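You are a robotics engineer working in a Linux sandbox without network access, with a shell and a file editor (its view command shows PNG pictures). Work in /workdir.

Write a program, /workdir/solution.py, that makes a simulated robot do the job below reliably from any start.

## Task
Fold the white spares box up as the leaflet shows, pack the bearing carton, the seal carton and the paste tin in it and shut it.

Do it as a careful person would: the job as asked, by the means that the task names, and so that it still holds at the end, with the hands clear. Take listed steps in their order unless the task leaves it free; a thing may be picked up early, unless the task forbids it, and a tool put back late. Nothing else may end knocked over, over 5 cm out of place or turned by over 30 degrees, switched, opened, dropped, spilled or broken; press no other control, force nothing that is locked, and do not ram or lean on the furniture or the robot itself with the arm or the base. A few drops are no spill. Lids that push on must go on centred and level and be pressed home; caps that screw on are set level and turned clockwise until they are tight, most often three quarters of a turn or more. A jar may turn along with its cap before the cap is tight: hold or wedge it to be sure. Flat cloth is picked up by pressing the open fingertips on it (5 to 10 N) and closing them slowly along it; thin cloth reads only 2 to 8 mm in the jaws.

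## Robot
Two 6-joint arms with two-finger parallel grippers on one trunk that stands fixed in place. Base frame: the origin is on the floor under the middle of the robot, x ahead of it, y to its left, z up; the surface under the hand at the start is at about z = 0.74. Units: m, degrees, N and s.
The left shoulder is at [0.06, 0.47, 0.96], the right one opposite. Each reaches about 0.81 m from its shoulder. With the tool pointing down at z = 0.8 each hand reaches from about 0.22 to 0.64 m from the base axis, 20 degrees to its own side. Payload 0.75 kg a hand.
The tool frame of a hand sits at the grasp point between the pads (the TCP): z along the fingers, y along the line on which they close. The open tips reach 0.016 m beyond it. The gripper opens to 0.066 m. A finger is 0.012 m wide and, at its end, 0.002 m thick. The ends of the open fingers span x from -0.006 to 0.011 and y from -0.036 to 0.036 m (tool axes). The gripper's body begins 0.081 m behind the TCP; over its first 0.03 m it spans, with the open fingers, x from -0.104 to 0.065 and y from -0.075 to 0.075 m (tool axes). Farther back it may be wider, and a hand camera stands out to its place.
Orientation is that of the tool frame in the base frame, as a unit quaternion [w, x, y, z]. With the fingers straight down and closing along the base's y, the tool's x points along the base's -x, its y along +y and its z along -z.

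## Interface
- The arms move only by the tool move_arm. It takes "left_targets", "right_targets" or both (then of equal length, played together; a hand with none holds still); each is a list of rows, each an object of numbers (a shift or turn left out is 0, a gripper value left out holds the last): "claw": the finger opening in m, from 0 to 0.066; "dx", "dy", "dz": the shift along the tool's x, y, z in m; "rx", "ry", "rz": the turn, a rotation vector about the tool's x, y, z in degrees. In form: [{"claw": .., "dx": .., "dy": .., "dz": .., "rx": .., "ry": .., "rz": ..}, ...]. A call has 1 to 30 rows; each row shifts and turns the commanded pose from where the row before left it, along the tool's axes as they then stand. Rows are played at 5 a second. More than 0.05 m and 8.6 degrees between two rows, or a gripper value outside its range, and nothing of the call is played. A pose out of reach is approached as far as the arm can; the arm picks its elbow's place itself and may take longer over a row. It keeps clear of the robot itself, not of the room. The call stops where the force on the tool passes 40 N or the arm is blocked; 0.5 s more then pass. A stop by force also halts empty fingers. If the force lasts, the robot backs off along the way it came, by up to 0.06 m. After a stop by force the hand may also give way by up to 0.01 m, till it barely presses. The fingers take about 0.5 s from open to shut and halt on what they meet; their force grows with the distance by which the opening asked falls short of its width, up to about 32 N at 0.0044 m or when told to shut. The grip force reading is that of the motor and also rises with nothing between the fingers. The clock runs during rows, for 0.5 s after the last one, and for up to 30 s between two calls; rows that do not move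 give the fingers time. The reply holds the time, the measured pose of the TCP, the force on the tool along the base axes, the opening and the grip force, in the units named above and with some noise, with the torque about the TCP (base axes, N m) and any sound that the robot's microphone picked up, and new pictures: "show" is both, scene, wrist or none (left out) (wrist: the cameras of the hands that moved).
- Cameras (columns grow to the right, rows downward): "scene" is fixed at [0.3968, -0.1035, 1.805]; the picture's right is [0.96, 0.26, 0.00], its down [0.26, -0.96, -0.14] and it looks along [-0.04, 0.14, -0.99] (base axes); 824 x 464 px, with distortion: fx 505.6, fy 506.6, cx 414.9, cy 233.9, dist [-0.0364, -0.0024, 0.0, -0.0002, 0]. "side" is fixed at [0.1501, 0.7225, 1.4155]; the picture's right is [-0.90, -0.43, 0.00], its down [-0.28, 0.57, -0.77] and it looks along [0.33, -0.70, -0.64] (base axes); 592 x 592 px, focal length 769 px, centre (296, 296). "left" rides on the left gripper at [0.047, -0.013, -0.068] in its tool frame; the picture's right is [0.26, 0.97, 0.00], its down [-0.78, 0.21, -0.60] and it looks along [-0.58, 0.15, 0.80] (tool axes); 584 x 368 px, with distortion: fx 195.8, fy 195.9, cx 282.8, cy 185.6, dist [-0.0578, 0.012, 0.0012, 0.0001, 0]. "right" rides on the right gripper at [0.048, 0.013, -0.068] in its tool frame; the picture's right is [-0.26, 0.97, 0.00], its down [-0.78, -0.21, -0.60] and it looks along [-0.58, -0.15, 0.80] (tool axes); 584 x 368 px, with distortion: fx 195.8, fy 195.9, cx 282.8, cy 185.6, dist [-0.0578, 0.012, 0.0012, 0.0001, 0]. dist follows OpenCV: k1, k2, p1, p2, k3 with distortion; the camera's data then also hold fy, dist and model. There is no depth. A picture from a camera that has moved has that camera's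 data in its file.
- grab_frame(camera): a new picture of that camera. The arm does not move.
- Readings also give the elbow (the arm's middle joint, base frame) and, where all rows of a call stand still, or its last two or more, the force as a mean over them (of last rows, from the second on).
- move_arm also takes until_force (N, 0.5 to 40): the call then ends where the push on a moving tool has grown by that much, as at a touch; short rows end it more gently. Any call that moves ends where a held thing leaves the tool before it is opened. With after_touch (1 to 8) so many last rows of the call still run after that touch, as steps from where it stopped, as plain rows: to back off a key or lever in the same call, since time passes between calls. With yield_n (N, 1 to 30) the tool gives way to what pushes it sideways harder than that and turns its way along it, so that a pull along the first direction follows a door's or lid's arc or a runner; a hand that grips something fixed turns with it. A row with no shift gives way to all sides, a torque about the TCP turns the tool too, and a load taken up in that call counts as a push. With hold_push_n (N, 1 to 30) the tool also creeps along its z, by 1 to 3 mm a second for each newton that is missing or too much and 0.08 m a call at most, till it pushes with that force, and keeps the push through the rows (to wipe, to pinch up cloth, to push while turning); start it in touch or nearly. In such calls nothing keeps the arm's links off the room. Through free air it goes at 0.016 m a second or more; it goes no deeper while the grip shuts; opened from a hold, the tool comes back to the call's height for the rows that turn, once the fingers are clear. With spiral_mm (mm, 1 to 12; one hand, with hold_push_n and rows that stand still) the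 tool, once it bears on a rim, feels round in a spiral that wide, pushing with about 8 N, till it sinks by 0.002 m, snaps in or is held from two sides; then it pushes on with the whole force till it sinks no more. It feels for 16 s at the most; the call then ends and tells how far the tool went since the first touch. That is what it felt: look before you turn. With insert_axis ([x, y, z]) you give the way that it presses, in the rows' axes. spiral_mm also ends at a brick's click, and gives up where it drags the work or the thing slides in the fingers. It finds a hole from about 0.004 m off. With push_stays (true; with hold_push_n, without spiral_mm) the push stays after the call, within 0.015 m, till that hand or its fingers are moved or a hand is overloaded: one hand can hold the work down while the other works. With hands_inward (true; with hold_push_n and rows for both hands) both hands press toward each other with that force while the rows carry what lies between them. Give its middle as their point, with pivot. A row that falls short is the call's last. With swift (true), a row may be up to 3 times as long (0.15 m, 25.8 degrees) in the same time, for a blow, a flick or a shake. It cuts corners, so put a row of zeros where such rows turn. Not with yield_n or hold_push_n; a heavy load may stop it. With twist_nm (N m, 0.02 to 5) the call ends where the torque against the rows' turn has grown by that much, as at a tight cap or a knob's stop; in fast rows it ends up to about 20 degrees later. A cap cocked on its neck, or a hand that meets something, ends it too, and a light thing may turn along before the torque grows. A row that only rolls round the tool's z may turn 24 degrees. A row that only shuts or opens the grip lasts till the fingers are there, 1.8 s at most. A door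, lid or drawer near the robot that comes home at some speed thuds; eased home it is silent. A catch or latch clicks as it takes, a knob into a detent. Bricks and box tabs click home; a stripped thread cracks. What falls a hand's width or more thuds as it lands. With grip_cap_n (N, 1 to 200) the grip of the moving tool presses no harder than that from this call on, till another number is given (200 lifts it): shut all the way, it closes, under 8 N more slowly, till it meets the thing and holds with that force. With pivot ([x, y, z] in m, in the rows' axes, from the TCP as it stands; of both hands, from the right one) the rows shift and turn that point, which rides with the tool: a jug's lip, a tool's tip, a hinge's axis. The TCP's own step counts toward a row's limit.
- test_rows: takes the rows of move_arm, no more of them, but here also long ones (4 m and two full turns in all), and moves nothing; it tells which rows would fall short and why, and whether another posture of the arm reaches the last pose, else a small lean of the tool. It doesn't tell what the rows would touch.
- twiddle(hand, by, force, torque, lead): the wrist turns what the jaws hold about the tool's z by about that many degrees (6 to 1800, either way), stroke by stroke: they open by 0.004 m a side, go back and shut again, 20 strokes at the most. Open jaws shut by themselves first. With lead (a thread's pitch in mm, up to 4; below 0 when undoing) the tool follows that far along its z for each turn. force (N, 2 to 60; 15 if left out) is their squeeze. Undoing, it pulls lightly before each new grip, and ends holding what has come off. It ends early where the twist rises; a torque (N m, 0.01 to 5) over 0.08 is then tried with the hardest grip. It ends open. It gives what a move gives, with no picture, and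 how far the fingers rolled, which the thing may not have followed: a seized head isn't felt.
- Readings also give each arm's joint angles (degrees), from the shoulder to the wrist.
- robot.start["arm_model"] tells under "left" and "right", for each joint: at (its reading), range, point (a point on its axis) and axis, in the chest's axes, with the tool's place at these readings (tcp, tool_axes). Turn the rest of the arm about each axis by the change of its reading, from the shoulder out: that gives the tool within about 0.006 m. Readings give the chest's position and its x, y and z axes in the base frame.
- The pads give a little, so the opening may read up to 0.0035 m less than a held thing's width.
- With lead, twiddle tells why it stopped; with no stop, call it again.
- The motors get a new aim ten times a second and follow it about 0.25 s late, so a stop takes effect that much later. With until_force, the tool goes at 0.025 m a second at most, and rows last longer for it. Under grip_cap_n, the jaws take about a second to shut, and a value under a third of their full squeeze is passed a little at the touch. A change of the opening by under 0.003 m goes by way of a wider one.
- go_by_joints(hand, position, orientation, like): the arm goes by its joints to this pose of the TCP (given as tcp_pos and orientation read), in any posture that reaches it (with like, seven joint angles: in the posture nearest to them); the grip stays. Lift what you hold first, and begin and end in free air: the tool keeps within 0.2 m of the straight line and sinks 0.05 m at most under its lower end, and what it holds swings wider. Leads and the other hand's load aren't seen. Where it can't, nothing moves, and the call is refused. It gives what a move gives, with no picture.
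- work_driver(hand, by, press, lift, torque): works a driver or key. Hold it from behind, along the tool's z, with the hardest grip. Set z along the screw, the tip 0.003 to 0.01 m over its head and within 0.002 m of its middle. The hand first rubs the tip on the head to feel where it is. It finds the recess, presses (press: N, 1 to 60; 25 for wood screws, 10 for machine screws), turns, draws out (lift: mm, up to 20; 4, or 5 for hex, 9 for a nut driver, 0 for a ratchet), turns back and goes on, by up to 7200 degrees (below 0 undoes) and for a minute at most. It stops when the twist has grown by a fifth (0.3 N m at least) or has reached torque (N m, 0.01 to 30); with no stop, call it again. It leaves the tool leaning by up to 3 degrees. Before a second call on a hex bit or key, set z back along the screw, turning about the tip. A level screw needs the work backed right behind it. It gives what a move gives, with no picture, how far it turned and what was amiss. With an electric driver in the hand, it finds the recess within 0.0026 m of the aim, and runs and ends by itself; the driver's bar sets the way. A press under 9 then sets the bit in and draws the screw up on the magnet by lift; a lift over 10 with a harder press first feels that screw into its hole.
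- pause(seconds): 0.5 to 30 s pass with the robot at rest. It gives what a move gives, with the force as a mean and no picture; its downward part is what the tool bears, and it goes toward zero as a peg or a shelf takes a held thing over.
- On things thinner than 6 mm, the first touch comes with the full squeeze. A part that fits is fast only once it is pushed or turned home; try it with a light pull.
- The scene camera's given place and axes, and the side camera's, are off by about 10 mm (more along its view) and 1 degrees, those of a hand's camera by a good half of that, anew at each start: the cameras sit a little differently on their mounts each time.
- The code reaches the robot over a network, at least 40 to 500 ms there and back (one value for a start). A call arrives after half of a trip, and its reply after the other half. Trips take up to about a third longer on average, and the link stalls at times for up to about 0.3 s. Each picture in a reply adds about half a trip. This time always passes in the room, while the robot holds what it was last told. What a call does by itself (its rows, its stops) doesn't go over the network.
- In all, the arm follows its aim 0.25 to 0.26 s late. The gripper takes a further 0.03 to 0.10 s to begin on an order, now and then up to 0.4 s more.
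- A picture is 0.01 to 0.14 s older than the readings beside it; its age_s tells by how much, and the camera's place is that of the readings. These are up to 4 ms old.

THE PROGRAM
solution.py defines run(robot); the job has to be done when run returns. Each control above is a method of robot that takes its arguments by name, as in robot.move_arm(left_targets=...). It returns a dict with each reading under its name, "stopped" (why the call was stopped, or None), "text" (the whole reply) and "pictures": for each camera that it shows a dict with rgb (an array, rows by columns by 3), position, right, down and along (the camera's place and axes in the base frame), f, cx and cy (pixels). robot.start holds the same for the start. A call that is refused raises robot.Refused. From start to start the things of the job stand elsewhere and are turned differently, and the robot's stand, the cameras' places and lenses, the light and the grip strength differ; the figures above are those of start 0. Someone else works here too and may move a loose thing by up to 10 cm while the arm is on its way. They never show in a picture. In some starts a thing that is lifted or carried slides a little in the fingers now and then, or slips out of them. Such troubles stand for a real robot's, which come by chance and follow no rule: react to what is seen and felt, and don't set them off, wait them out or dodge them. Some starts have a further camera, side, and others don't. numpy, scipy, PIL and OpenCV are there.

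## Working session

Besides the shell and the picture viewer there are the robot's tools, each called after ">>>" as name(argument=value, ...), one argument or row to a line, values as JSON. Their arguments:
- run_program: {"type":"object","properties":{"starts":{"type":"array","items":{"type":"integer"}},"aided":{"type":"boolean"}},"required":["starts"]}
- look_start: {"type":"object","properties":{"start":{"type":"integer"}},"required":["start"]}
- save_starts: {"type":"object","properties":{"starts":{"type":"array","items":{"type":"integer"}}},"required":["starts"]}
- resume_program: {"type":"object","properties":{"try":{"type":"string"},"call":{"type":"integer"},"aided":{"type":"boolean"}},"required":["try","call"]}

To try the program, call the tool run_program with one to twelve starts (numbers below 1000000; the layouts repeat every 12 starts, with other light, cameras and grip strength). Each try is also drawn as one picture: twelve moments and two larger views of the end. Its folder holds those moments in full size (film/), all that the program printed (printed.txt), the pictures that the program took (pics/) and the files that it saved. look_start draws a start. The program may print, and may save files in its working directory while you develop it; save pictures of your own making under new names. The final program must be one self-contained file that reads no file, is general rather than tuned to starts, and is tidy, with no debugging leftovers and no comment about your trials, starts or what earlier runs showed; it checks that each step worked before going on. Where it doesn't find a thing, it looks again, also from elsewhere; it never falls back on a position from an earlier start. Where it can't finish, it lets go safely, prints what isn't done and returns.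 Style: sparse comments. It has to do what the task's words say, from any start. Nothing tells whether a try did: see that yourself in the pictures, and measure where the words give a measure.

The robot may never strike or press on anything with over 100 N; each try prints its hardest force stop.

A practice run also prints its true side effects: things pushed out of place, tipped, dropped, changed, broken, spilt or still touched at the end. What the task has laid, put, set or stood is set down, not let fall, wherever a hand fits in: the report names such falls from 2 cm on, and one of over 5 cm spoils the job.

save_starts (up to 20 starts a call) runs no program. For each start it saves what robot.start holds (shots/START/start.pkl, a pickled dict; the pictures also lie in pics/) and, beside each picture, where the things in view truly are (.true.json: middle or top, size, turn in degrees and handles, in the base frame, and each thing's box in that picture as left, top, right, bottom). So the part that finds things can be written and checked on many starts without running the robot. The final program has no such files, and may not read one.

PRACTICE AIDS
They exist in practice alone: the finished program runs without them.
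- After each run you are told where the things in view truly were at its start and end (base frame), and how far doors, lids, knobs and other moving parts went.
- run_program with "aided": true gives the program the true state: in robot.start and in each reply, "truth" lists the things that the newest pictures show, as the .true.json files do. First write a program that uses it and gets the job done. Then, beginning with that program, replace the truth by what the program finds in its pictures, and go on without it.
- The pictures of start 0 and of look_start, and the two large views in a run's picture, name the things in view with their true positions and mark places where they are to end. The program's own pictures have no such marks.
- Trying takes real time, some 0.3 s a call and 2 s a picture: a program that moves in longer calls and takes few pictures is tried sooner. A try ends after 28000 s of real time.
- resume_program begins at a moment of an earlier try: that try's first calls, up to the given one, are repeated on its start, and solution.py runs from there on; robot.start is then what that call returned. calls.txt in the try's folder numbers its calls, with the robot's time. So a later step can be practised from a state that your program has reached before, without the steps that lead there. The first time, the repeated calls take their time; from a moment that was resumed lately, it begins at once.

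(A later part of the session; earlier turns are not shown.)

```bash
cd /workdir && cat src/e_plan.py src/f_fold.py
```

```text
# ---------------------------------------------------------------- choosing ways

class Plan(NamedTuple):
    cost: float
    steps: list
    detail: tuple = ()
    arm: Arm = None
    balls: np.ndarray = None


def parked(hand):
    return np.radians([-5 * SIDE[hand], -15, 112, 0, 83, 0])


def withdrawn(hand):
    return np.radians([25 * SIDE[hand], -42, 125, 0, 97, 0])


def bearing(arm, point):
    return np.degrees(np.arctan2(*(point[:2] - shoulder(arm.hand)[:2])[::-1]))


def corner(R, claw, finger, point, toward=-UP):
    """The step that brings the leading corner of a fingertip (-1, 1, or 0 for either) to a point."""
    corners = np.array([(x, m * claw / 2, 0) for x in (-.005, .005) for m in ((finger,) if finger else (1, -1))]) @ R.T
    behind = (corners @ toward).max() - corners @ toward
    weights = np.exp(-behind / .0005)
    lead = weights @ (corners + behind[:, None] * toward) / weights.sum()
    return Step(pose(R, point - lead), claw, spot=lead @ R)


def apart(way, stands):
    """For each stand of one arm's spheres, the gap to the other arm's spheres all along its way."""
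    way, points = way.reshape(-1, len(RADII), 3), stands.reshape(-1, 3)
    gaps = np.min([(cdist(points, spheres) - RADII).min(1) for spheres in way], 0)
    return (gaps.reshape(stands.shape[:-1]) - RADII).min(-1)


class Planner(Body):
    def other(self, arm):
        return self.left if arm is self.right else self.right

    def card(self, but=(), **angles):
        return slabs(self.place, {**self.angles, **angles}, but)

    def room(self):
        deck = pose(p=[-.12, 0, .735]), np.array([.3, .7, .1])
        loose = [item.block() for item in self.items if item.place is not None and item is not self.wanted]
        return [deck] + self.table.boards + [(T, half - .007) for T, half in loose]

    def rank(self, arm, plans, card, card_for_fingers=()):
        """Those of the plans that the arm can follow without hitting anything, the best first."""
        if not plans:
            return []
        q, centres = balls(arm, np.array([[s.pose for s in p.steps] for p in plans]),
                           np.array([[s.claw for s in p.steps] for p in plans]))
        q[..., 1] += .04 * (centres[..., 0, 2] < TABLE + .015)
        slack = np.degrees(np.minimum(q - LOW, HIGH - q).min((1, 2)))
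        bend = np.degrees(q[..., 4].min(1))
        leap = np.degrees(np.abs(np.diff(q, axis=1)).max((1, 2), initial=0))
        index = np.flatnonzero((slack > 0) & (bend > 14) & (leap < 70))
        centres = centres[index]
        hand, fingers = centres[..., FINGERS:, :], centres[..., :FINGERS, :]
        gap = np.min([(distance(centres, self.room()) - RADII).min((1, 2)) - .008,
                      (hand[..., 2] - RADII[FINGERS:]).min((1, 2)) - TABLE - .004,
                      (distance(hand, card) - RADII[FINGERS:]).min((1, 2)),
                      (distance(fingers, card_for_fingers) - RADII[:FINGERS]).min((1, 2))], 0)
        cost = (np.array([plans[i].cost for i in index]) + 2 * np.maximum(0, 10 - slack[index])
                + np.maximum(0, 30 - bend[index]) + 1500 * np.maximum(0, .012 - gap))
        return [plans[index[k]]._replace(cost=cost[k], arm=arm, balls=centres[k]) for k in np.argsort(cost) if gap[k] > 0]

    def holds(self, arm, spots):
        """Ways to press shut fingers on one of the spots (x, y, cost) of the box frame."""
        plans = []
        for x, y, cost in spots:
            point = carry(on_table(self.place), [x * MM, y * MM, CARD])
            azimuth, cost = bearing(arm, point), cost + 3000 * max(0, .03 - self.table.inside([point])[0])
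            for lean, skew, roll in product((8, 22, 35, 46), range(-90, 91, 30), range(-135, 136, 45)):
                step = corner(aim(azimuth + skew, lean, roll), 0., 0, point)
                plans.append(Plan(cost + .3 * lean + .02 * abs(roll), [step], (x, y, lean, skew, roll)))
        return plans

    def choose(self, what, plans, card, spots=(), swept=(), arms=None):
        """The best plan for either arm; with spots, also a hold for the other hand that is out of its way."""
        found = []
        for arm in arms or self.arms:
            ranked = self.rank(arm, plans, card) if arm.ready else []
            if not spots:
                found += [(plan.cost, plan, None) for plan in ranked[:1]]
            elif ranked and self.other(arm).ready:
                walls = [s for s in self.card() + list(swept) if s[0][2, 3] > TABLE + CARD]
                holds = self.rank(self.other(arm), self.holds(self.other(arm), spots), walls, walls)
                for plan in ranked[:4] if holds else ():
                    gaps = apart(plan.balls, np.array([hold.balls[0] for hold in holds]))
                    found += [(plan.cost + hold.cost + 1000 * max(0, .035 - gap), plan, hold)
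                              for hold, gap in zip(holds, gaps) if gap > .015]
        if not found:
            raise OutOfReach(f'no arm can get at the {what}')
        return min(found, key=lambda f: f[0])[1:]

    def travel(self, arm, step):
        """Up, across by the joints and down to the step, as low as leaves room."""
        if self.rehearsing:
            raise Rehearsed
        blocks, other = self.room() + self.card(), self.other(arm)
        standing = balls(other, other.tip, other.opening)[1]
        best = None
        for height in TABLE + np.array([.085, .12, .16, .2, .25]):
            a, b = (s.raised(max(0, height - s.pose[2, 3])) for s in (arm.step.pressing(0), step))
            if best and not (arm.reaches(a.pose) and arm.reaches(b.pose)):
                break
            way = np.array([arm.true(q) for q in np.linspace(arm.joints(a.pose), arm.joints(b.pose), 25)])
            centres = balls(arm, way, np.full(len(way), WIDE))[1]
            gap = min((distance(centres, blocks) - RADII).min(), apart(centres, standing),
                      (centres[..., 2] - RADII).min() - TABLE - .025)
            if best is None or gap > best[0] + .002:
                best = gap, a, b
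            if gap > .025:
                break
        gap, a, b = best
        self.trace('gap', arm, gap)
        if a.pose[2, 3] > arm.step.pose[2, 3] + .003:
            self.move(arm, [a])
        self.swing(arm, arm.joints(b.pose), step.claw)
        if b.pose[2, 3] > step.pose[2, 3]:
            self.move(arm, [step], pace=.012)

    def park(self, arm):
        if not arm.at_rest:
            self.travel(arm, Step(arm.true(parked(arm.hand)), WIDE))
            self.jump(arm, parked(arm.hand))
            arm.at_rest = True

    def withdraw(self):
        for arm in self.arms:
            self.park(arm)
            self.jump(arm, withdrawn(arm.hand))

    def back_off(self):
        """Lets go and draws both hands back along their fingers."""
        self.carrying, self.wanted = False, None
        for arm in sorted(self.arms, key=lambda a: norm(a.step.push)):
            for slant in (.5, 2, 0) if not arm.at_rest else ():
                step = Step(arm.tip, min(WIDE, arm.opening + .02 * (arm.opening > .001)))
                try:
                    away = step.shifted(.05 * unit(slant * UP - step.pose[:3, 2]))
                    self.move(arm, [step] * 3 + [away], pace=.008, grip_cap_n=200)
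                    break
                except Stopped:
                    continue

    def leave(self):
        for act in (self.back_off, lambda: self.park(self.left), lambda: self.park(self.right)):
            try:
                act()
            except (Failed, self.robot.Refused):
                continue

    def press(self, hold, force):
        step = hold.steps[0]
        self.travel(hold.arm, step.raised(.012))
        self.peek(hold.arm)
        self.move(hold.arm, [step.raised(-.001), step.raised(-.001).pressing(force)], pace=.005)

    def release(self, arm):
        step = arm.step.pressing(0)
        self.move(arm, [step, step.raised(.004), step.raised(.03)])


# ---------------------------------------------------------------- folding

FLAP = {'side': 50.5, 'wing': 41.9, 'tuck': 42.5, 'inner': 51.5}
ALONG = {'side+': (-60, -30, 0, 30, 60), 'side-': (-60, -30, 0, 30, 60), 'wing-': (-10, 15, 40),
         'wing+': (10, -15, -40), 'tuck': (-45, 0, 45), 'inner': (-12, 0, 12)}
SIDES = ('side-', 'side+')
HALF = CARD / MM / 2
LEANS = range(-40, 41, 10)


def outside(radius, angle):
    """A point on a flap's outer face, in the cross section of its crease."""
    return radius * heading(angle) + HALF * heading(angle - 90)


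def moment(angle, rest):
    return .0058 * np.clip(angle - rest, 0, 9 + .4 * angle)


class Section(NamedTuple):
    """A cross section of a crease, and how a hand stands in it. Lengths in mm, outward and up from the crease."""
    hinge: np.ndarray
    along: float
    lean: float
    roll: float

    @property
    def cost(self):
        return .3 * abs(self.lean) + .015 * self.lean ** 2 + .05 * abs(self.along)

    def step(self, point, tilt, opening=0, finger=0, push=(0, 0)):
        """The inner (-1) or outer (1) fingertip at the point, the hand tilted in over the parent panel."""
        R = self.hinge[:3, :3]
        hand = rot('y', -np.radians(tilt)) @ rot('x', np.radians(self.lean)) @ axes(-UP, [self.roll, 0, 0])
        at = carry(self.hinge, np.array([point[0], self.along, point[1]]) * MM)
        return corner(R @ hand, opening * MM, finger * self.roll, at)._replace(push=R @ [push[0], 0, push[1]])


def span(length, foot, tilt, angle):
    """The opening at which the outer finger meets a flap while the inner one stands `foot` inside the crease."""
    inner = np.array([-foot, HALF + 2 * heading(tilt)[1]])
    if angle - tilt > 85:
        return (HALF - inner @ heading(angle - 90)) / heading(angle - tilt)[1]
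    return (outside(length, angle) - inner) @ heading(tilt - 5)


def pinch_path(length, rest, top, goal, foot):
    """Where the inner finger stands, and the tilts, openings and angles of a flap that is pinched and tilted up."""
    first = -3.2 if rest < 35 else 5
    foot = min(foot, 62 - span(length, 0, first, rest))
    tilts = np.linspace(first, top, 5)
    across = length * heading(rest - first)[1] + foot * (heading(tilts)[1] - heading(first)[1])
    angles = tilts + np.degrees(np.arcsin(np.minimum(across / length, .93)))
    last = goal if rest > 55 else min(goal, top + 84) if rest > 25 else angles[-1]
    return foot, [(t, span(length, foot, t, a), a) for t, a in zip(np.r_[tilts, top], np.r_[angles, last])]


def stroke_steps(section, length, rest, goal, tilt):
    """The outer finger's pad hooks a flap's edge and takes it up; then its tip lays it over."""
    def at(angle, back=(0, 0)):
        bite = min(np.interp(angle, [100, 150], [14, 9]), outside(length, angle)[1] - 1)
        point = outside(length - 1.5, angle) - bite * heading(max(angle, 85 + tilt)) + back
        extra = np.interp(angle, [135, 160], [0, .35])
        force = (.85 * moment(angle, rest) + extra) / ((length - bite * (angle > 90)) * MM)
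        push = force * (heading(angle + 90) if angle > 90 else heading(180) / heading(angle)[1])
        return section.step(point, tilt, np.interp(angle, [80, 150], [66, 16]), 1, push)

    return [at(rest, (7, 25)), at(rest, (7, 0))] + [at(a) for a in np.linspace(rest, goal, 13)]


class Folder(Watcher):
    def hinge(self, name):
        H = on_table(self.place) @ crease(name)
        return H @ pose(p=[-.00325, 0, 0]) if name == 'inner' else H

    def rest(self, name):
        return self.angles.get(name, 0) + (self.angles.get('top', 0) if name == 'inner' else 0)

    def sections(self, name, alongs=None):
        return [Section(self.hinge(name), *way) for way in product(alongs or ALONG[name], LEANS, (1, -1))]

    def pinch(self, name, goal=172):
        """One finger holds the blank down beside the crease, the other takes the flap up by its edge."""
        length, rest, plans = FLAP[name.strip('+-')], self.rest(name), []
        firm = self.firm = rest < 3.5 or (rest < 11 and not self.firm)
        for top in (40, 33, 26) if rest > 55 else (33, 26) if firm else (47, 40, 33, 26):
            foot, path = pinch_path(length, rest, top, goal, 8 if firm else 44)
            plans += [Plan(s.cost - top, [s.step((-foot, HALF), t, o, -1) for t, o, _ in path], (s, foot, path))
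                      for s in self.sections(name)]
        plan, _ = self.choose(name, plans, self.card(family(name)))
        arm, (section, foot, path) = plan.arm, plan.detail
        self.trace(name, arm, section[1:], foot, path[-1])

        def at(tilt, opening, up=-1, force=17, inward=0, out=0):
            return section.step((out - foot, HALF + up), tilt, opening, -1, (-inward, -force))

        def nip(tilt, opening, squeeze=8 if rest < 25 else 5):
            return at(tilt, opening, force=force, inward=4).opened((opening - squeeze) * MM)

        first, width, _ = path[0]
        wide, force, out = min(66, width + 4), 17, 4 * (rest > 8)
        self.travel(arm, at(first, wide, 12 + length * heading(rest)[1], 0, out=out))
        self.peek(arm)
        self.move(arm, [at(first, wide, 2, 0, out=out), at(first, wide, force=0), at(first, wide)], pace=.005)
        self.move(arm, [nip(first, width).pressing(17)] * 4 + [nip(first, width)] * 2,
                  grip_cap_n=12 if firm else 5.5 if rest < 25 else 7)
        self.trace(name, arm)
        for k in range(4):
            (t0, o0, a0), (t1, o1, _) = path[k:k + 2]
            force -= np.clip(norm(arm.force) - 28, 0, 3)
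            n = int(max((t1 - t0) / (1 if firm else 2), (o0 - o1) / 2)) + 1
            self.move(arm, [nip(t, o) for t, o in np.linspace((t0, o0), (t1, o1), n + 1)[1:]],
                      grip_cap_n=12 if firm else 5.5 if a0 < 35 else 7)
            self.trace(name, arm)
        top, last, _ = path[-1]
        if last + 3 < arm.opening / MM < span(length, foot, top, top + 52):
            self.move(arm, [nip(top, o, 2.5) for o in np.arange(last, arm.opening / MM, 3.05)[::-1]], grip_cap_n=200)
            self.trace(name, arm)
        self.move(arm, [arm.step._replace(push=.65 * arm.step.push)] * 2)
        back = [at(t, min(66, o + 2), 0, 9, 1) for t, o, _ in path[4:0:-1]] + [at(first, 66, 4, 0)]
        self.glide(arm, back[:1], pace=.008)
        self.glide(arm, back[1:], pace=.008, grip_cap_n=200)
        self.angles[name] = min(90, 2 * rest + 10)

    def stroke(self, name):
        """Lays a side over, so far that it springs back to upright, while the other hand holds the floor."""
        length, rest = FLAP['side'], self.rest(name)
        goal = 162 if rest < 75 else 166
        plans = [Plan(s.cost + abs(tilt), stroke_steps(s, length, rest, goal, tilt), (s, tilt))
                 for s in self.sections(name) for tilt in (0, -12)]
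        away = -np.sign(PANELS[name][1][0])
        spots = [(away * x, y, .1 * x) for x in (0, 40) for y in (-60, 0, 60)]
        plan, hold = self.choose(name, plans, self.card(family(name)), spots, self.card(**{name: 150}))
        arm, steps = plan.arm, plan.steps
        self.trace(name, arm, plan.detail[0][1:], plan.detail[1], hold.detail)
        self.press(hold, 16)
        self.travel(arm, steps[0])
        self.peek(arm)
        for k in range(1, 15, 2):
            self.glide(arm, steps[k:k + 2], pace=.005)
            self.trace(name, arm)
        for _ in range(4):
            short = arm.tip[2, 3] - arm.step.pose[2, 3]
            if short < .001 or norm(arm.force) > 31:
                break
            self.move(arm, [arm.step._replace(push=arm.step.push - min(5, 1 + short / MM) * UP)])
            self.trace(name, arm)
        self.move(arm, [s.pressing(0) for s in steps[:6:-1] + [steps[7].raised(.04)]], pace=.01)
        self.angles[name] = 86
        self.park(arm)
        self.release(hold.arm)

    def fold_ear(self, name):
        """Grips an ear from above and turns it about its crease while the other hand holds the blank."""
        side, rest = PANELS[name][0], self.rest(name)

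        def at(angle, azimuth, lean, roll):
            ear = folded(self.place, {side: self.rest(side), name: angle})[name] @ crease(name)
            R = aim(azimuth, lean, 0) @ aim(azimuth, 0, 0).T @ axes(-UP, roll * ear[:3, 2])
            return Step(pose(R, ear[:3, 3] + .05 * ear[:3, 0] + .009 * UP), 0.)

        ways = [(*lean, roll) for lean in [(0, 0)] + list(product((-50, 50), (4, 8, 12))) for roll in (1, -1)]
        plans = [Plan(3 * way[1] - goal, [at(a, *way) for a in np.linspace(rest, goal, 13)], (way, goal))
                 for way, goal in product(ways, np.minimum([169, 168, 167], rest + np.array([250, 120, 75])))]
        end = -np.sign(PANELS[name][1][1])
        spots = [(x, end * y, .1 * y) for x in (-40, 0, 40) for y in (45, 110)[:1 if self.rest('front') > 8 and end > 0 else 2]]
        if self.rest('front') < 8:
            spots += [(x, y, 25) for x in (-65, 0, 50) for y in (110, 165)]
        plan, hold = self.choose(name, plans, self.card(), spots)
        arm, steps, (way, goal) = plan.arm, plan.steps, plan.detail
        self.trace(name, arm, way, goal, hold.detail)
        self.press(hold, 14)
        self.travel(arm, steps[0].opened(.04))
        self.settle(arm, .002, 2)
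        self.glide(arm, [steps[0]] * 3)
        for k in (1, 5, 9):
            self.move(arm, steps[k:k + 4])
            self.trace(name, arm)
        self.move(arm, steps[-1:] * 8 + [at(a, *way) for a in np.linspace(goal, min(.6 * goal, 91), 7)])
        self.glide(arm, [arm.step.opened(.035)] * 3)
        self.move(arm, [arm.step.raised(.045)])
        self.angles[name] = .56 * goal
        self.park(arm)
        self.release(hold.arm)

    def roll_front(self):
        """Raises the front wall from below, rolls the inner wall over the ears and nips it till its tabs click."""
        def steps(s):
            under = [s.step((116, 30), -36)] + [s.step(r * heading(a) + [HALF, 0], tilt, push=f * heading(a + 90)) for r, a, tilt, f in (
                (114, -.5, -36, 0), (101, 0, -36, 0), (92, 15, -38, 1), (78, 30, -44, 1), (58, 42, -48, 2), (40, 56, -48, 2), (36, 70, -48, 3), (38, 82, -48, 4))]
            over = [s.step(point, tilt, opening, -1, push) for point, tilt, opening, push in (
                ((7, 54), -48, 20, (-4, 0)), ((-3, 72), -50, 32, (-3, 0)), ((-16, 79), -50, 44, (-3, 0)), ((-29, 68), -42, 46, (-2, -3)),
                ((-35, 53), -25, 44, (-2, -4)), ((-36, 38), -8, 41, (-1, -5)), ((-32, 23), -4, 35, (0, -7)),
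                ((-24, 12), -2, 27, (0, -7)), ((-7, 11), 0, 8.5, (0, -5)))]
            return under + over

        presses, plans = self.presses(), []
        for s in self.sections('front', (-35, -25, 25, 35)) if presses else ():
            way = steps(s)
            gaps = apart(balls(self.left, way[-1].pose, way[-1].claw)[1], np.array([p.balls for p in presses])).min(1)
            costs = [p.cost for p in presses] + 1000 * np.maximum(0, .035 - gaps) + 1000 * (gaps < .012)
            if s.roll > 0 and costs.min() < 1000:
                plans.append(Plan(s.cost + costs.min(), way, (s, presses[np.argmin(costs)])))
        swept = self.card(front=90, top=45, inner=45)
        spots = [(x, y, .4 * abs(x - 30) - .3 * y) for x in (-30, 0, 15, 30, 45) for y in (-50, -40, -30, -20)]
        plan, hold = self.choose('front wall', plans, self.card(family('front')), spots, swept, [self.left])
        arm, self.clicks = plan.arm, 0
        self.trace('front', arm, plan.detail[0][1:], hold.detail, plan.detail[1].detail)
        self.press(hold, 17)
        self.travel(arm, plan.steps[0])
        self.peek(arm)
        for k in range(1, 18, 4):
            self.glide(arm, plan.steps[k:k + 4])
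            self.trace('front', arm, full=True)
        self.grip(arm, .0085)
        self.release(hold.arm)
        self.press_top(arm, plan.detail[1])
        self.move(arm, [arm.step.raised(.06)])
        self.angles.update(dict(front=89.5, top=85, inner=94) if self.clicks else dict(front=55, top=30, inner=65))

    def presses(self):
        B, plans = on_table(self.place), []
        for along, lean, tilt, roll in product((-.07, -.055, .055, .07), range(-45, 46, 5), (0, 9, 17), (90, -90)):
            R = B[:3, :3] @ rot('x', np.radians(tilt)) @ aim(0, lean, roll)
            plans.append(Plan(.3 * abs(lean) + .8 * tilt, [Step(pose(R, carry(B, [along, .079, z])), 0.) for z in (.055, .095)],
                              (along * 1000, lean, tilt, roll)))
        return self.rank(self.right, plans, self.card(front=90, top=90, inner=90))

    def press_top(self, nipper, plan):
        """Presses on the top of the nipped front wall, which sinks its tabs into their slots."""
        B, arm = on_table(self.place), plan.arm
        y = carry(inv(B), nipper.tip[:3, 3])[1] + nipper.opening / 2 - .0065
        step = plan.steps[0].shifted((y - .079) * B[:3, 1])
        self.trace('top', arm, y * 1000)
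        self.travel(arm, step.raised(.03).shifted(-.1 * B[:3, 1]))
        self.move(arm, [step.raised(.03), step.raised(.01)])
        self.settle(arm)
        self.trace('top', nipper, full=True)
        for force in (0, 8, 14, 19, 23, 26, 29, 32):
            if norm(arm.force) < 32:
                self.move(arm, [step.pressing(force)] * 2, pace=.004)
            self.trace('top', arm, full=True)
            if force > 20 and self.clicks < 2:
                self.grip(nipper, .013)
                self.trace('top', nipper, full=True)
                self.grip(nipper, .007)
                self.trace('top', nipper, full=True)
            if self.clicks > 1:
                break
        self.move(nipper, [nipper.step.pressing(0).opened(.03)] * 3)
        self.trace('top', nipper, full=True)
        if norm(arm.force) < 30:
            self.move(arm, [arm.step._replace(push=arm.step.push - 4 * UP)] * 4)
        self.trace('top', arm, full=True)
        self.release(arm)
        self.move(arm, [arm.step.shifted(-.1 * B[:3, 1])])

    def slide(self, place):
        """Takes the blank to another place by a side that stands up."""
        motions = [blend(on_table(self.place), on_table(place), s) @ inv(on_table(self.place)) for s in np.linspace(0, 1, 7)]
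        plans = []
        for name in SIDES:
            rest = self.rest(name)
            for s in self.sections(name) if rest > 26 else ():
                step = s.step(36 * heading(rest + .1 * (90 - rest)), max(-47, .8 * (rest - 90)))
                plans.append(Plan(s.cost - rest, [step._replace(pose=M @ step.pose) for M in motions], (s, min(45, rest) * MM)))
        plan, _ = self.choose('box', plans, [])
        arm, first, last, wide = plan.arm, plan.steps[0], plan.steps[-1], plan.detail[1]
        self.trace('slide', arm, plan.detail[0][1:], place * [1000, 1000, 57.3])
        self.travel(arm, first.opened(wide).shifted(-.035 * first.pose[:3, 2]))
        self.peek(arm)
        self.track(arm, [first.opened(wide)], pace=.009)
        self.glide(arm, [first, first, first.raised(.002)])
        self.move(arm, [s.raised(.002) for s in plan.steps], pace=.006, degrees=2)
        self.settle(arm, .002, 2)
        self.trace('slide', arm)
        self.move(arm, [last] + [last.opened(wide)] * 3 + [last.opened(wide).shifted(-.04 * last.pose[:3, 2])])
        self.place = place
```

```bash
cd /workdir && cat src/g_lid.py src/h_pack.py
```

```text
# ---------------------------------------------------------------- the lid

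FLOOR_SPOTS = [(x, y, .2 * abs(x) + .3 * y) for x in (-20, 0, 20) for y in (-10, 5, 20, 35)]


def on_lid(back, lid, radius):
    return 51.5 * heading(back) + outside(radius, back + lid)


class Closer(Folder):
    def lift_lid(self):
        """Turns the lid up by a wing, so that it springs back to well above the table."""
        def at(angle):
            return folded(self.place, {'lid': angle})['lid']

        plans, rest = [], self.rest('lid') + self.rest('back')
        for m, lean, roll in product((1, -1), (30, 38, 46), (1, -1)):
            inward = np.radians(self.rest('wing+' if m > 0 else 'wing-') - 87)
            grip = pose(rot('x', np.radians(lean)) @ rot('y', -m * inward) @ axes(-UP, [roll, 0, 0]), [m * (.084 - .025 * inward), -.21, .026])
            plans.append(Plan(0, [Step(at(a) @ grip, 0.) for a in np.linspace(rest, 64, 7)] + [Step(at(32) @ grip, 0.)], (m, lean, roll)))
        plan, hold = self.choose('lid', plans, self.card(), FLOOR_SPOTS, self.card(lid=64), [self.right])
        arm, steps = plan.arm, plan.steps
        self.trace('lid', arm, plan.detail, hold.detail)
        self.press(hold, 18)
        self.travel(arm, steps[0].opened(.04))
        self.glide(arm, [steps[0]] * 3)
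        self.move(arm, steps[:7], pace=.006)
        self.trace('lid', arm, full=True)
        self.move(arm, steps[5:3:-1] + steps[7:], pace=.006)
        self.glide(arm, [arm.step.opened(.03)] * 3)
        self.move(arm, [arm.step.shifted(-.05 * arm.step.pose[:3, 2])])
        self.angles['lid'] = 25
        self.park(arm)
        self.release(hold.arm)

    def raise_back(self):
        """Gets under the lid, stands it up, and goes on down to the back wall and raises that."""
        def steps(s):
            first = self.rest('back') + self.rest('lid')
            under = min(50, (on_lid(0, first, 152.5)[1] - 4) / heading(65)[1]) * heading(65)
            edge = [on_lid(.12 * (a - first), a - .12 * (a - first), 152.5) - under for a in np.linspace(first, 65, 4)]
            lid = [(point, 0, 0) for point in [edge[0] + [55, 0]] + edge + [on_lid(9, 68, 70)]]
            wall = [(r * heading(a) + [HALF, 0], f, a) for r, a, f in ((66, 19, 1), (53, 18, 2), (45, 24, 3), (39, 45, 3), (36, 70, 3), (38, 88, 5))]
            return [s.step(point, -48, push=f * heading(a + 90)) for point, f, a in lid + wall]

        plans = [Plan(s.cost, steps(s), s) for s in self.sections('back', (0,))]
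        plan, hold = self.choose('back wall', plans, self.card(family('back')), FLOOR_SPOTS, self.card(back=88, lid=27), [self.right])
        arm, steps = plan.arm, plan.steps
        self.trace('lid', arm, plan.detail[1:], hold.detail)
        self.press(hold, 18)
        self.travel(arm, steps[0])
        self.move(arm, steps[1:6], pace=.006)
        self.trace('lid', arm, full=True)
        for step in steps[6:]:
            self.track(arm, [step])
            self.trace('lid', arm, full=True)
        self.move(arm, [plan.detail.step((out, 38), -48) for out in (5, 60, 170)], pace=.008)
        self.angles.update(back=30, lid=32)
        self.park(arm)
        self.release(hold.arm)

    def shut(self):
        """One hand backs the front wall, then steers the tuck in. The other holds the back wall up and takes the lid over."""
        def over(m):
            B = on_table(self.place)
            return [corner(B[:3, :3] @ aim(azimuth, lean, 90 * (m - 1) - roll), .062, m, carry(B, np.array([0, -83 - back, z]) * MM),
                           B[:3, 1])._replace(push=push * B[:3, 1] - down * UP)
                    for back, z, azimuth, lean, roll, push, down in (
                (130, 41, 72, 50, 0, 0, 0), (45, 41, 72, 50, 0, 0, 0), (12, 41, 72, 50, 0, 3, 0), (0, 41, 72, 50, 0, 6, 0),
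                (0, 41, 72, 52, 35, 6, 0), (0, 40, 90, 52, 90, 6, 0), (0, 40, 90, 31, 90, 5, 0), (3, 40, 90, 31, 90, 0, 0),
                (2, 40, 90, 23, 90, 4, 2), (1, 40, 90, 17, 90, 5, 5), (0, 40, 90, 13, 90, 4, 10))]

        def steer(s):
            return [s.step(point, -40, push=push) for point, push in (
                ((15, 40), (0, 0)), ((2, 40), (0, 0)), ((20, 45), (0, 0)), ((20, 80), (0, 0)), ((4, 72), (0, 0)), ((-13, 57), (-4, 0)))]

        plan, _ = self.choose('lid', [Plan(0, over(m), (0, m)) for m in (1, -1)], self.card(family('back')))
        stop, _ = self.choose('front wall', [Plan(s.cost, steer(s), s) for s in self.sections('front', (0,))], self.card())
        self.trace('lid', plan.arm, plan.detail[1:], stop.detail[1:])
        self.travel(stop.arm, stop.steps[0])
        self.move(stop.arm, stop.steps[1:2], pace=.004)
        arm = plan.arm
        self.travel(arm, plan.steps[0])
        self.move(arm, plan.steps[1:2])
        for part in (plan.steps[2:4], plan.steps[4:6], plan.steps[6:8]):
            self.track(arm, part)
            self.trace('lid', arm, full=True)
        self.move(stop.arm, stop.steps[2:5], pace=.005)
        self.trace('lid', stop.arm, full=True)
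        self.peek(stop.arm)
        self.track(stop.arm, stop.steps[5:], pace=.003)
        self.trace('lid', stop.arm, full=True)
        for step in plan.steps[8:10]:
            self.track(arm, [step])
            self.trace('lid', arm, full=True)
        self.move(stop.arm, stop.steps[3:4])
        self.trace('lid', stop.arm, full=True)
        self.glide(arm, plan.steps[10:], pace=.005)
        self.trace('lid', arm, full=True)
        self.release(arm)
        self.move(arm, [arm.step.shifted(on_table(self.place)[:3, :3] @ [0, -.06, .06])])
        self.angles.update(back=89, lid=92, tuck=88)


# ---------------------------------------------------------------- the spares

BERTHS = {'bearing carton': (37, 22), 'seal carton': (-35, 19), 'paste tin': (0, -36)}


class Packer(Closer):
    def in_box(self, place):
        x, y, _ = carry(inv(on_table(self.place)), np.r_[place[:2], TABLE]) / MM
        return abs(x) < 75 and -70 < y < 65

    def spot(self, item, picture, middle, reach):
        score, place = item.sight(picture, self.table, middle, reach, on_card=False)
        if cv2.pointPolygonTest(np.float32(blank_outline(self.place)[:, :2]), tuple(map(float, middle[:2])), True) > -reach:
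            other, there = item.sight(picture, self.table, middle, reach, on_card=True)
            if other > score:
                score, place = other, there
        self.trace('see', None, item.name, score, place)
        seen = score > (.62 if reach > .04 else .5)
        if seen:
            item.place, item.packed = place, self.in_box(place)
        return seen

    def find(self, item):
        """Looks for a spare where it was last seen, then all over the table."""
        def close_look(place, reach):
            try:
                return self.spot(item, self.view(np.r_[place[:2], TABLE + .02], far=.17 + reach), place, reach)
            except OutOfReach:
                return False

        if item.place is not None and close_look(item.place, .11):
            return
        self.withdraw()
        if self.spot(item, self.scene(), self.place, .6) and close_look(item.place, .05):
            return
        for y in (0, .3, .15, -.2, -.45):
            for x in (-.08, .12):
                if close_look(carry(on_table(self.place), [x, y, 0]), .13) and close_look(item.place, .04):
                    return
        item.place = None
        raise Failed(f'the {item.name} is nowhere to be seen')

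    def ways_to_take(self, item, goals, level):
        """The best grasp together with the best of the goals (x, y, yaw, cost)."""
        def grasps(lean):
            for more, roll, play in product(range(0, 360, 20 if item.is_round else 180), (0, 180), (.022, .012)):
                R = aim(np.degrees(item.place[2]) + more, lean, roll)
                tip = np.r_[item.place[:2] + .007 * R[:2, 2], TABLE + CARD * item.packed + .0035 + .005 * heading(lean)[1]]
                yield Plan(.3 * lean - 900 * play, [Step(pose(R, tip), min(WIDE, item.size[1] + play))])

        found, card = [], self.card()
        walls = [s for s in card if s[0][2, 3] > TABLE + CARD]
        for arm in self.arms:
            plans = []
            for lean in range(0, 41, 8) if arm.ready else ():
                for grasp, (*goal, cost) in product(self.rank(arm, list(grasps(lean)), card, walls)[:4], goals):
                    T = pose(p=level * UP) @ on_table(goal) @ inv(on_table(item.place)) @ grasp.steps[0].pose
                    plans.append(Plan(grasp.cost + cost + abs(wrap(goal[2] - item.place[2])), [Step(T, item.size[1] + .011)],
                                      (grasp.steps[0], np.array(goal))))
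            found += self.rank(arm, plans, card, walls)[:1]
        if not found:
            raise OutOfReach(f'no arm can take the {item.name} there')
        plan = min(found, key=lambda p: p.cost)
        return plan.arm, plan.detail[0], plan.steps[0], plan.detail[1]

    def ferry(self, arm, item, end):
        """Carries a spare across, round what is tall and no higher than it has to."""
        start, blocks = arm.step, self.room() + self.card()
        foot = carry(inv(start.pose) @ on_table(item.place), np.r_[item.ring(), item.ring(.5)])
        a, b, chord = arm.joints(start.pose), arm.joints(end.pose), (end.pose - start.pose)[:3, 3]
        heights, ways = np.arange(.01, .25, .01), []
        for bulge in (0, .07, -.07, .14, -.14, .21, -.21):
            shares = np.linspace(0, 1, int(max((norm(chord) + 2 * abs(bulge)) / .008, np.abs(b - a).max() / .08)) + 2)
            aside = bulge * unit(np.cross(chord, UP))
            way = np.array([pose(arm.true(a + s * (b - a))[:3, :3], start.pose[:3, 3] + s * chord + np.sin(np.pi * s) * aside)
                            for s in shares])
            spheres = balls(arm, way, np.full(len(way), item.size[1]))[1]
            feet = np.array([carry(T, foot) for T in way])
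            tight = np.array([np.minimum((distance(spheres + h * UP, blocks) - RADII).min(1) + .012,
                                         distance(feet + h * UP, blocks).min(1)) < .014 for h in heights])
            lifts = maximum_filter1d(np.maximum((tight.T * heights).max(1) + .01, .02), 7)
            steps = [Step(T, 0.).raised(lift) for T, lift in zip(way, lifts)]
            beyond = sum(not arm.reaches(step.pose) for step in steps) + (self.table.inside(way[:, :3, 3]) < .02).sum()
            ways.append((lifts.max() + lifts.mean() + .15 * abs(bulge) + .02 * beyond, steps))
        self.move(arm, min(ways, key=lambda w: w[0])[1], pace=.009)

    def take(self, item, goals, level=0.):
        self.find(item)
        self.wanted = item
        arm, grasp, end, goal = self.ways_to_take(item, goals, level)
        self.trace(item.name, arm, item.place * [1000, 1000, 57.3], goal * [1000, 1000, 57.3], np.degrees(np.arccos(-grasp.pose[2, 2])))
        self.park(self.other(arm))
        self.travel(arm, grasp.raised(.035))
        was = item.place
        if not self.spot(item, self.glance(arm), was, .03) or norm((item.place - was)[:2]) > .008 or (
                not item.is_round and abs(np.sin(item.place[2] - was[2])) > .15):
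            raise Stopped(f'the {item.name} is not where it was')
        grasp = grasp.shifted(np.r_[(item.place - was)[:2], 0])
        self.track(arm, [grasp])
        self.grip(arm, 0., grip_cap_n=200)
        self.trace(item.name, arm)
        if abs(arm.opening - item.size[1] + .001) > .005:
            raise Stopped(f'the {item.name} is not in the fingers')
        self.carrying = True
        try:
            self.ferry(arm, item, end)
            if arm.opening < item.size[1] - .008:
                raise Stopped(f'the {item.name} slipped out')
            self.track(arm, [end.opened(0.).raised(-.001)], pace=.005)
        except Stopped:
            if arm.opening > item.size[1] - .008:
                self.set_down(arm)
            item.place = np.r_[arm.tip[:2, 3], 0]
            raise
        self.trace(item.name, arm)
        self.carrying, self.wanted, item.place = False, None, goal
        self.grip(arm, end.claw)
        self.move(arm, [end.raised(.08)], pace=.008)

    def set_down(self, arm):
        self.carrying = False
        try:
            self.move(arm, [Step(arm.tip, 0.).raised(TABLE + .005 - arm.tip[2, 3])], pace=.005, until_force=15)
        except Stopped:
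            pass

    def pack(self, item):
        B, (x, y) = on_table(self.place), BERTHS[item.name]
        goals = [(*carry(B, np.array([x + dx, y + dy, 0]) * MM)[:2], self.place[2] + np.radians(yaw), np.hypot(dx, dy))
                 for dx, dy, yaw in product((-5, 0, 5), (-5, 0, 5), range(0, 360, 20 if item.is_round else 90))]
        self.take(item, goals, CARD)
        self.find(item)
```

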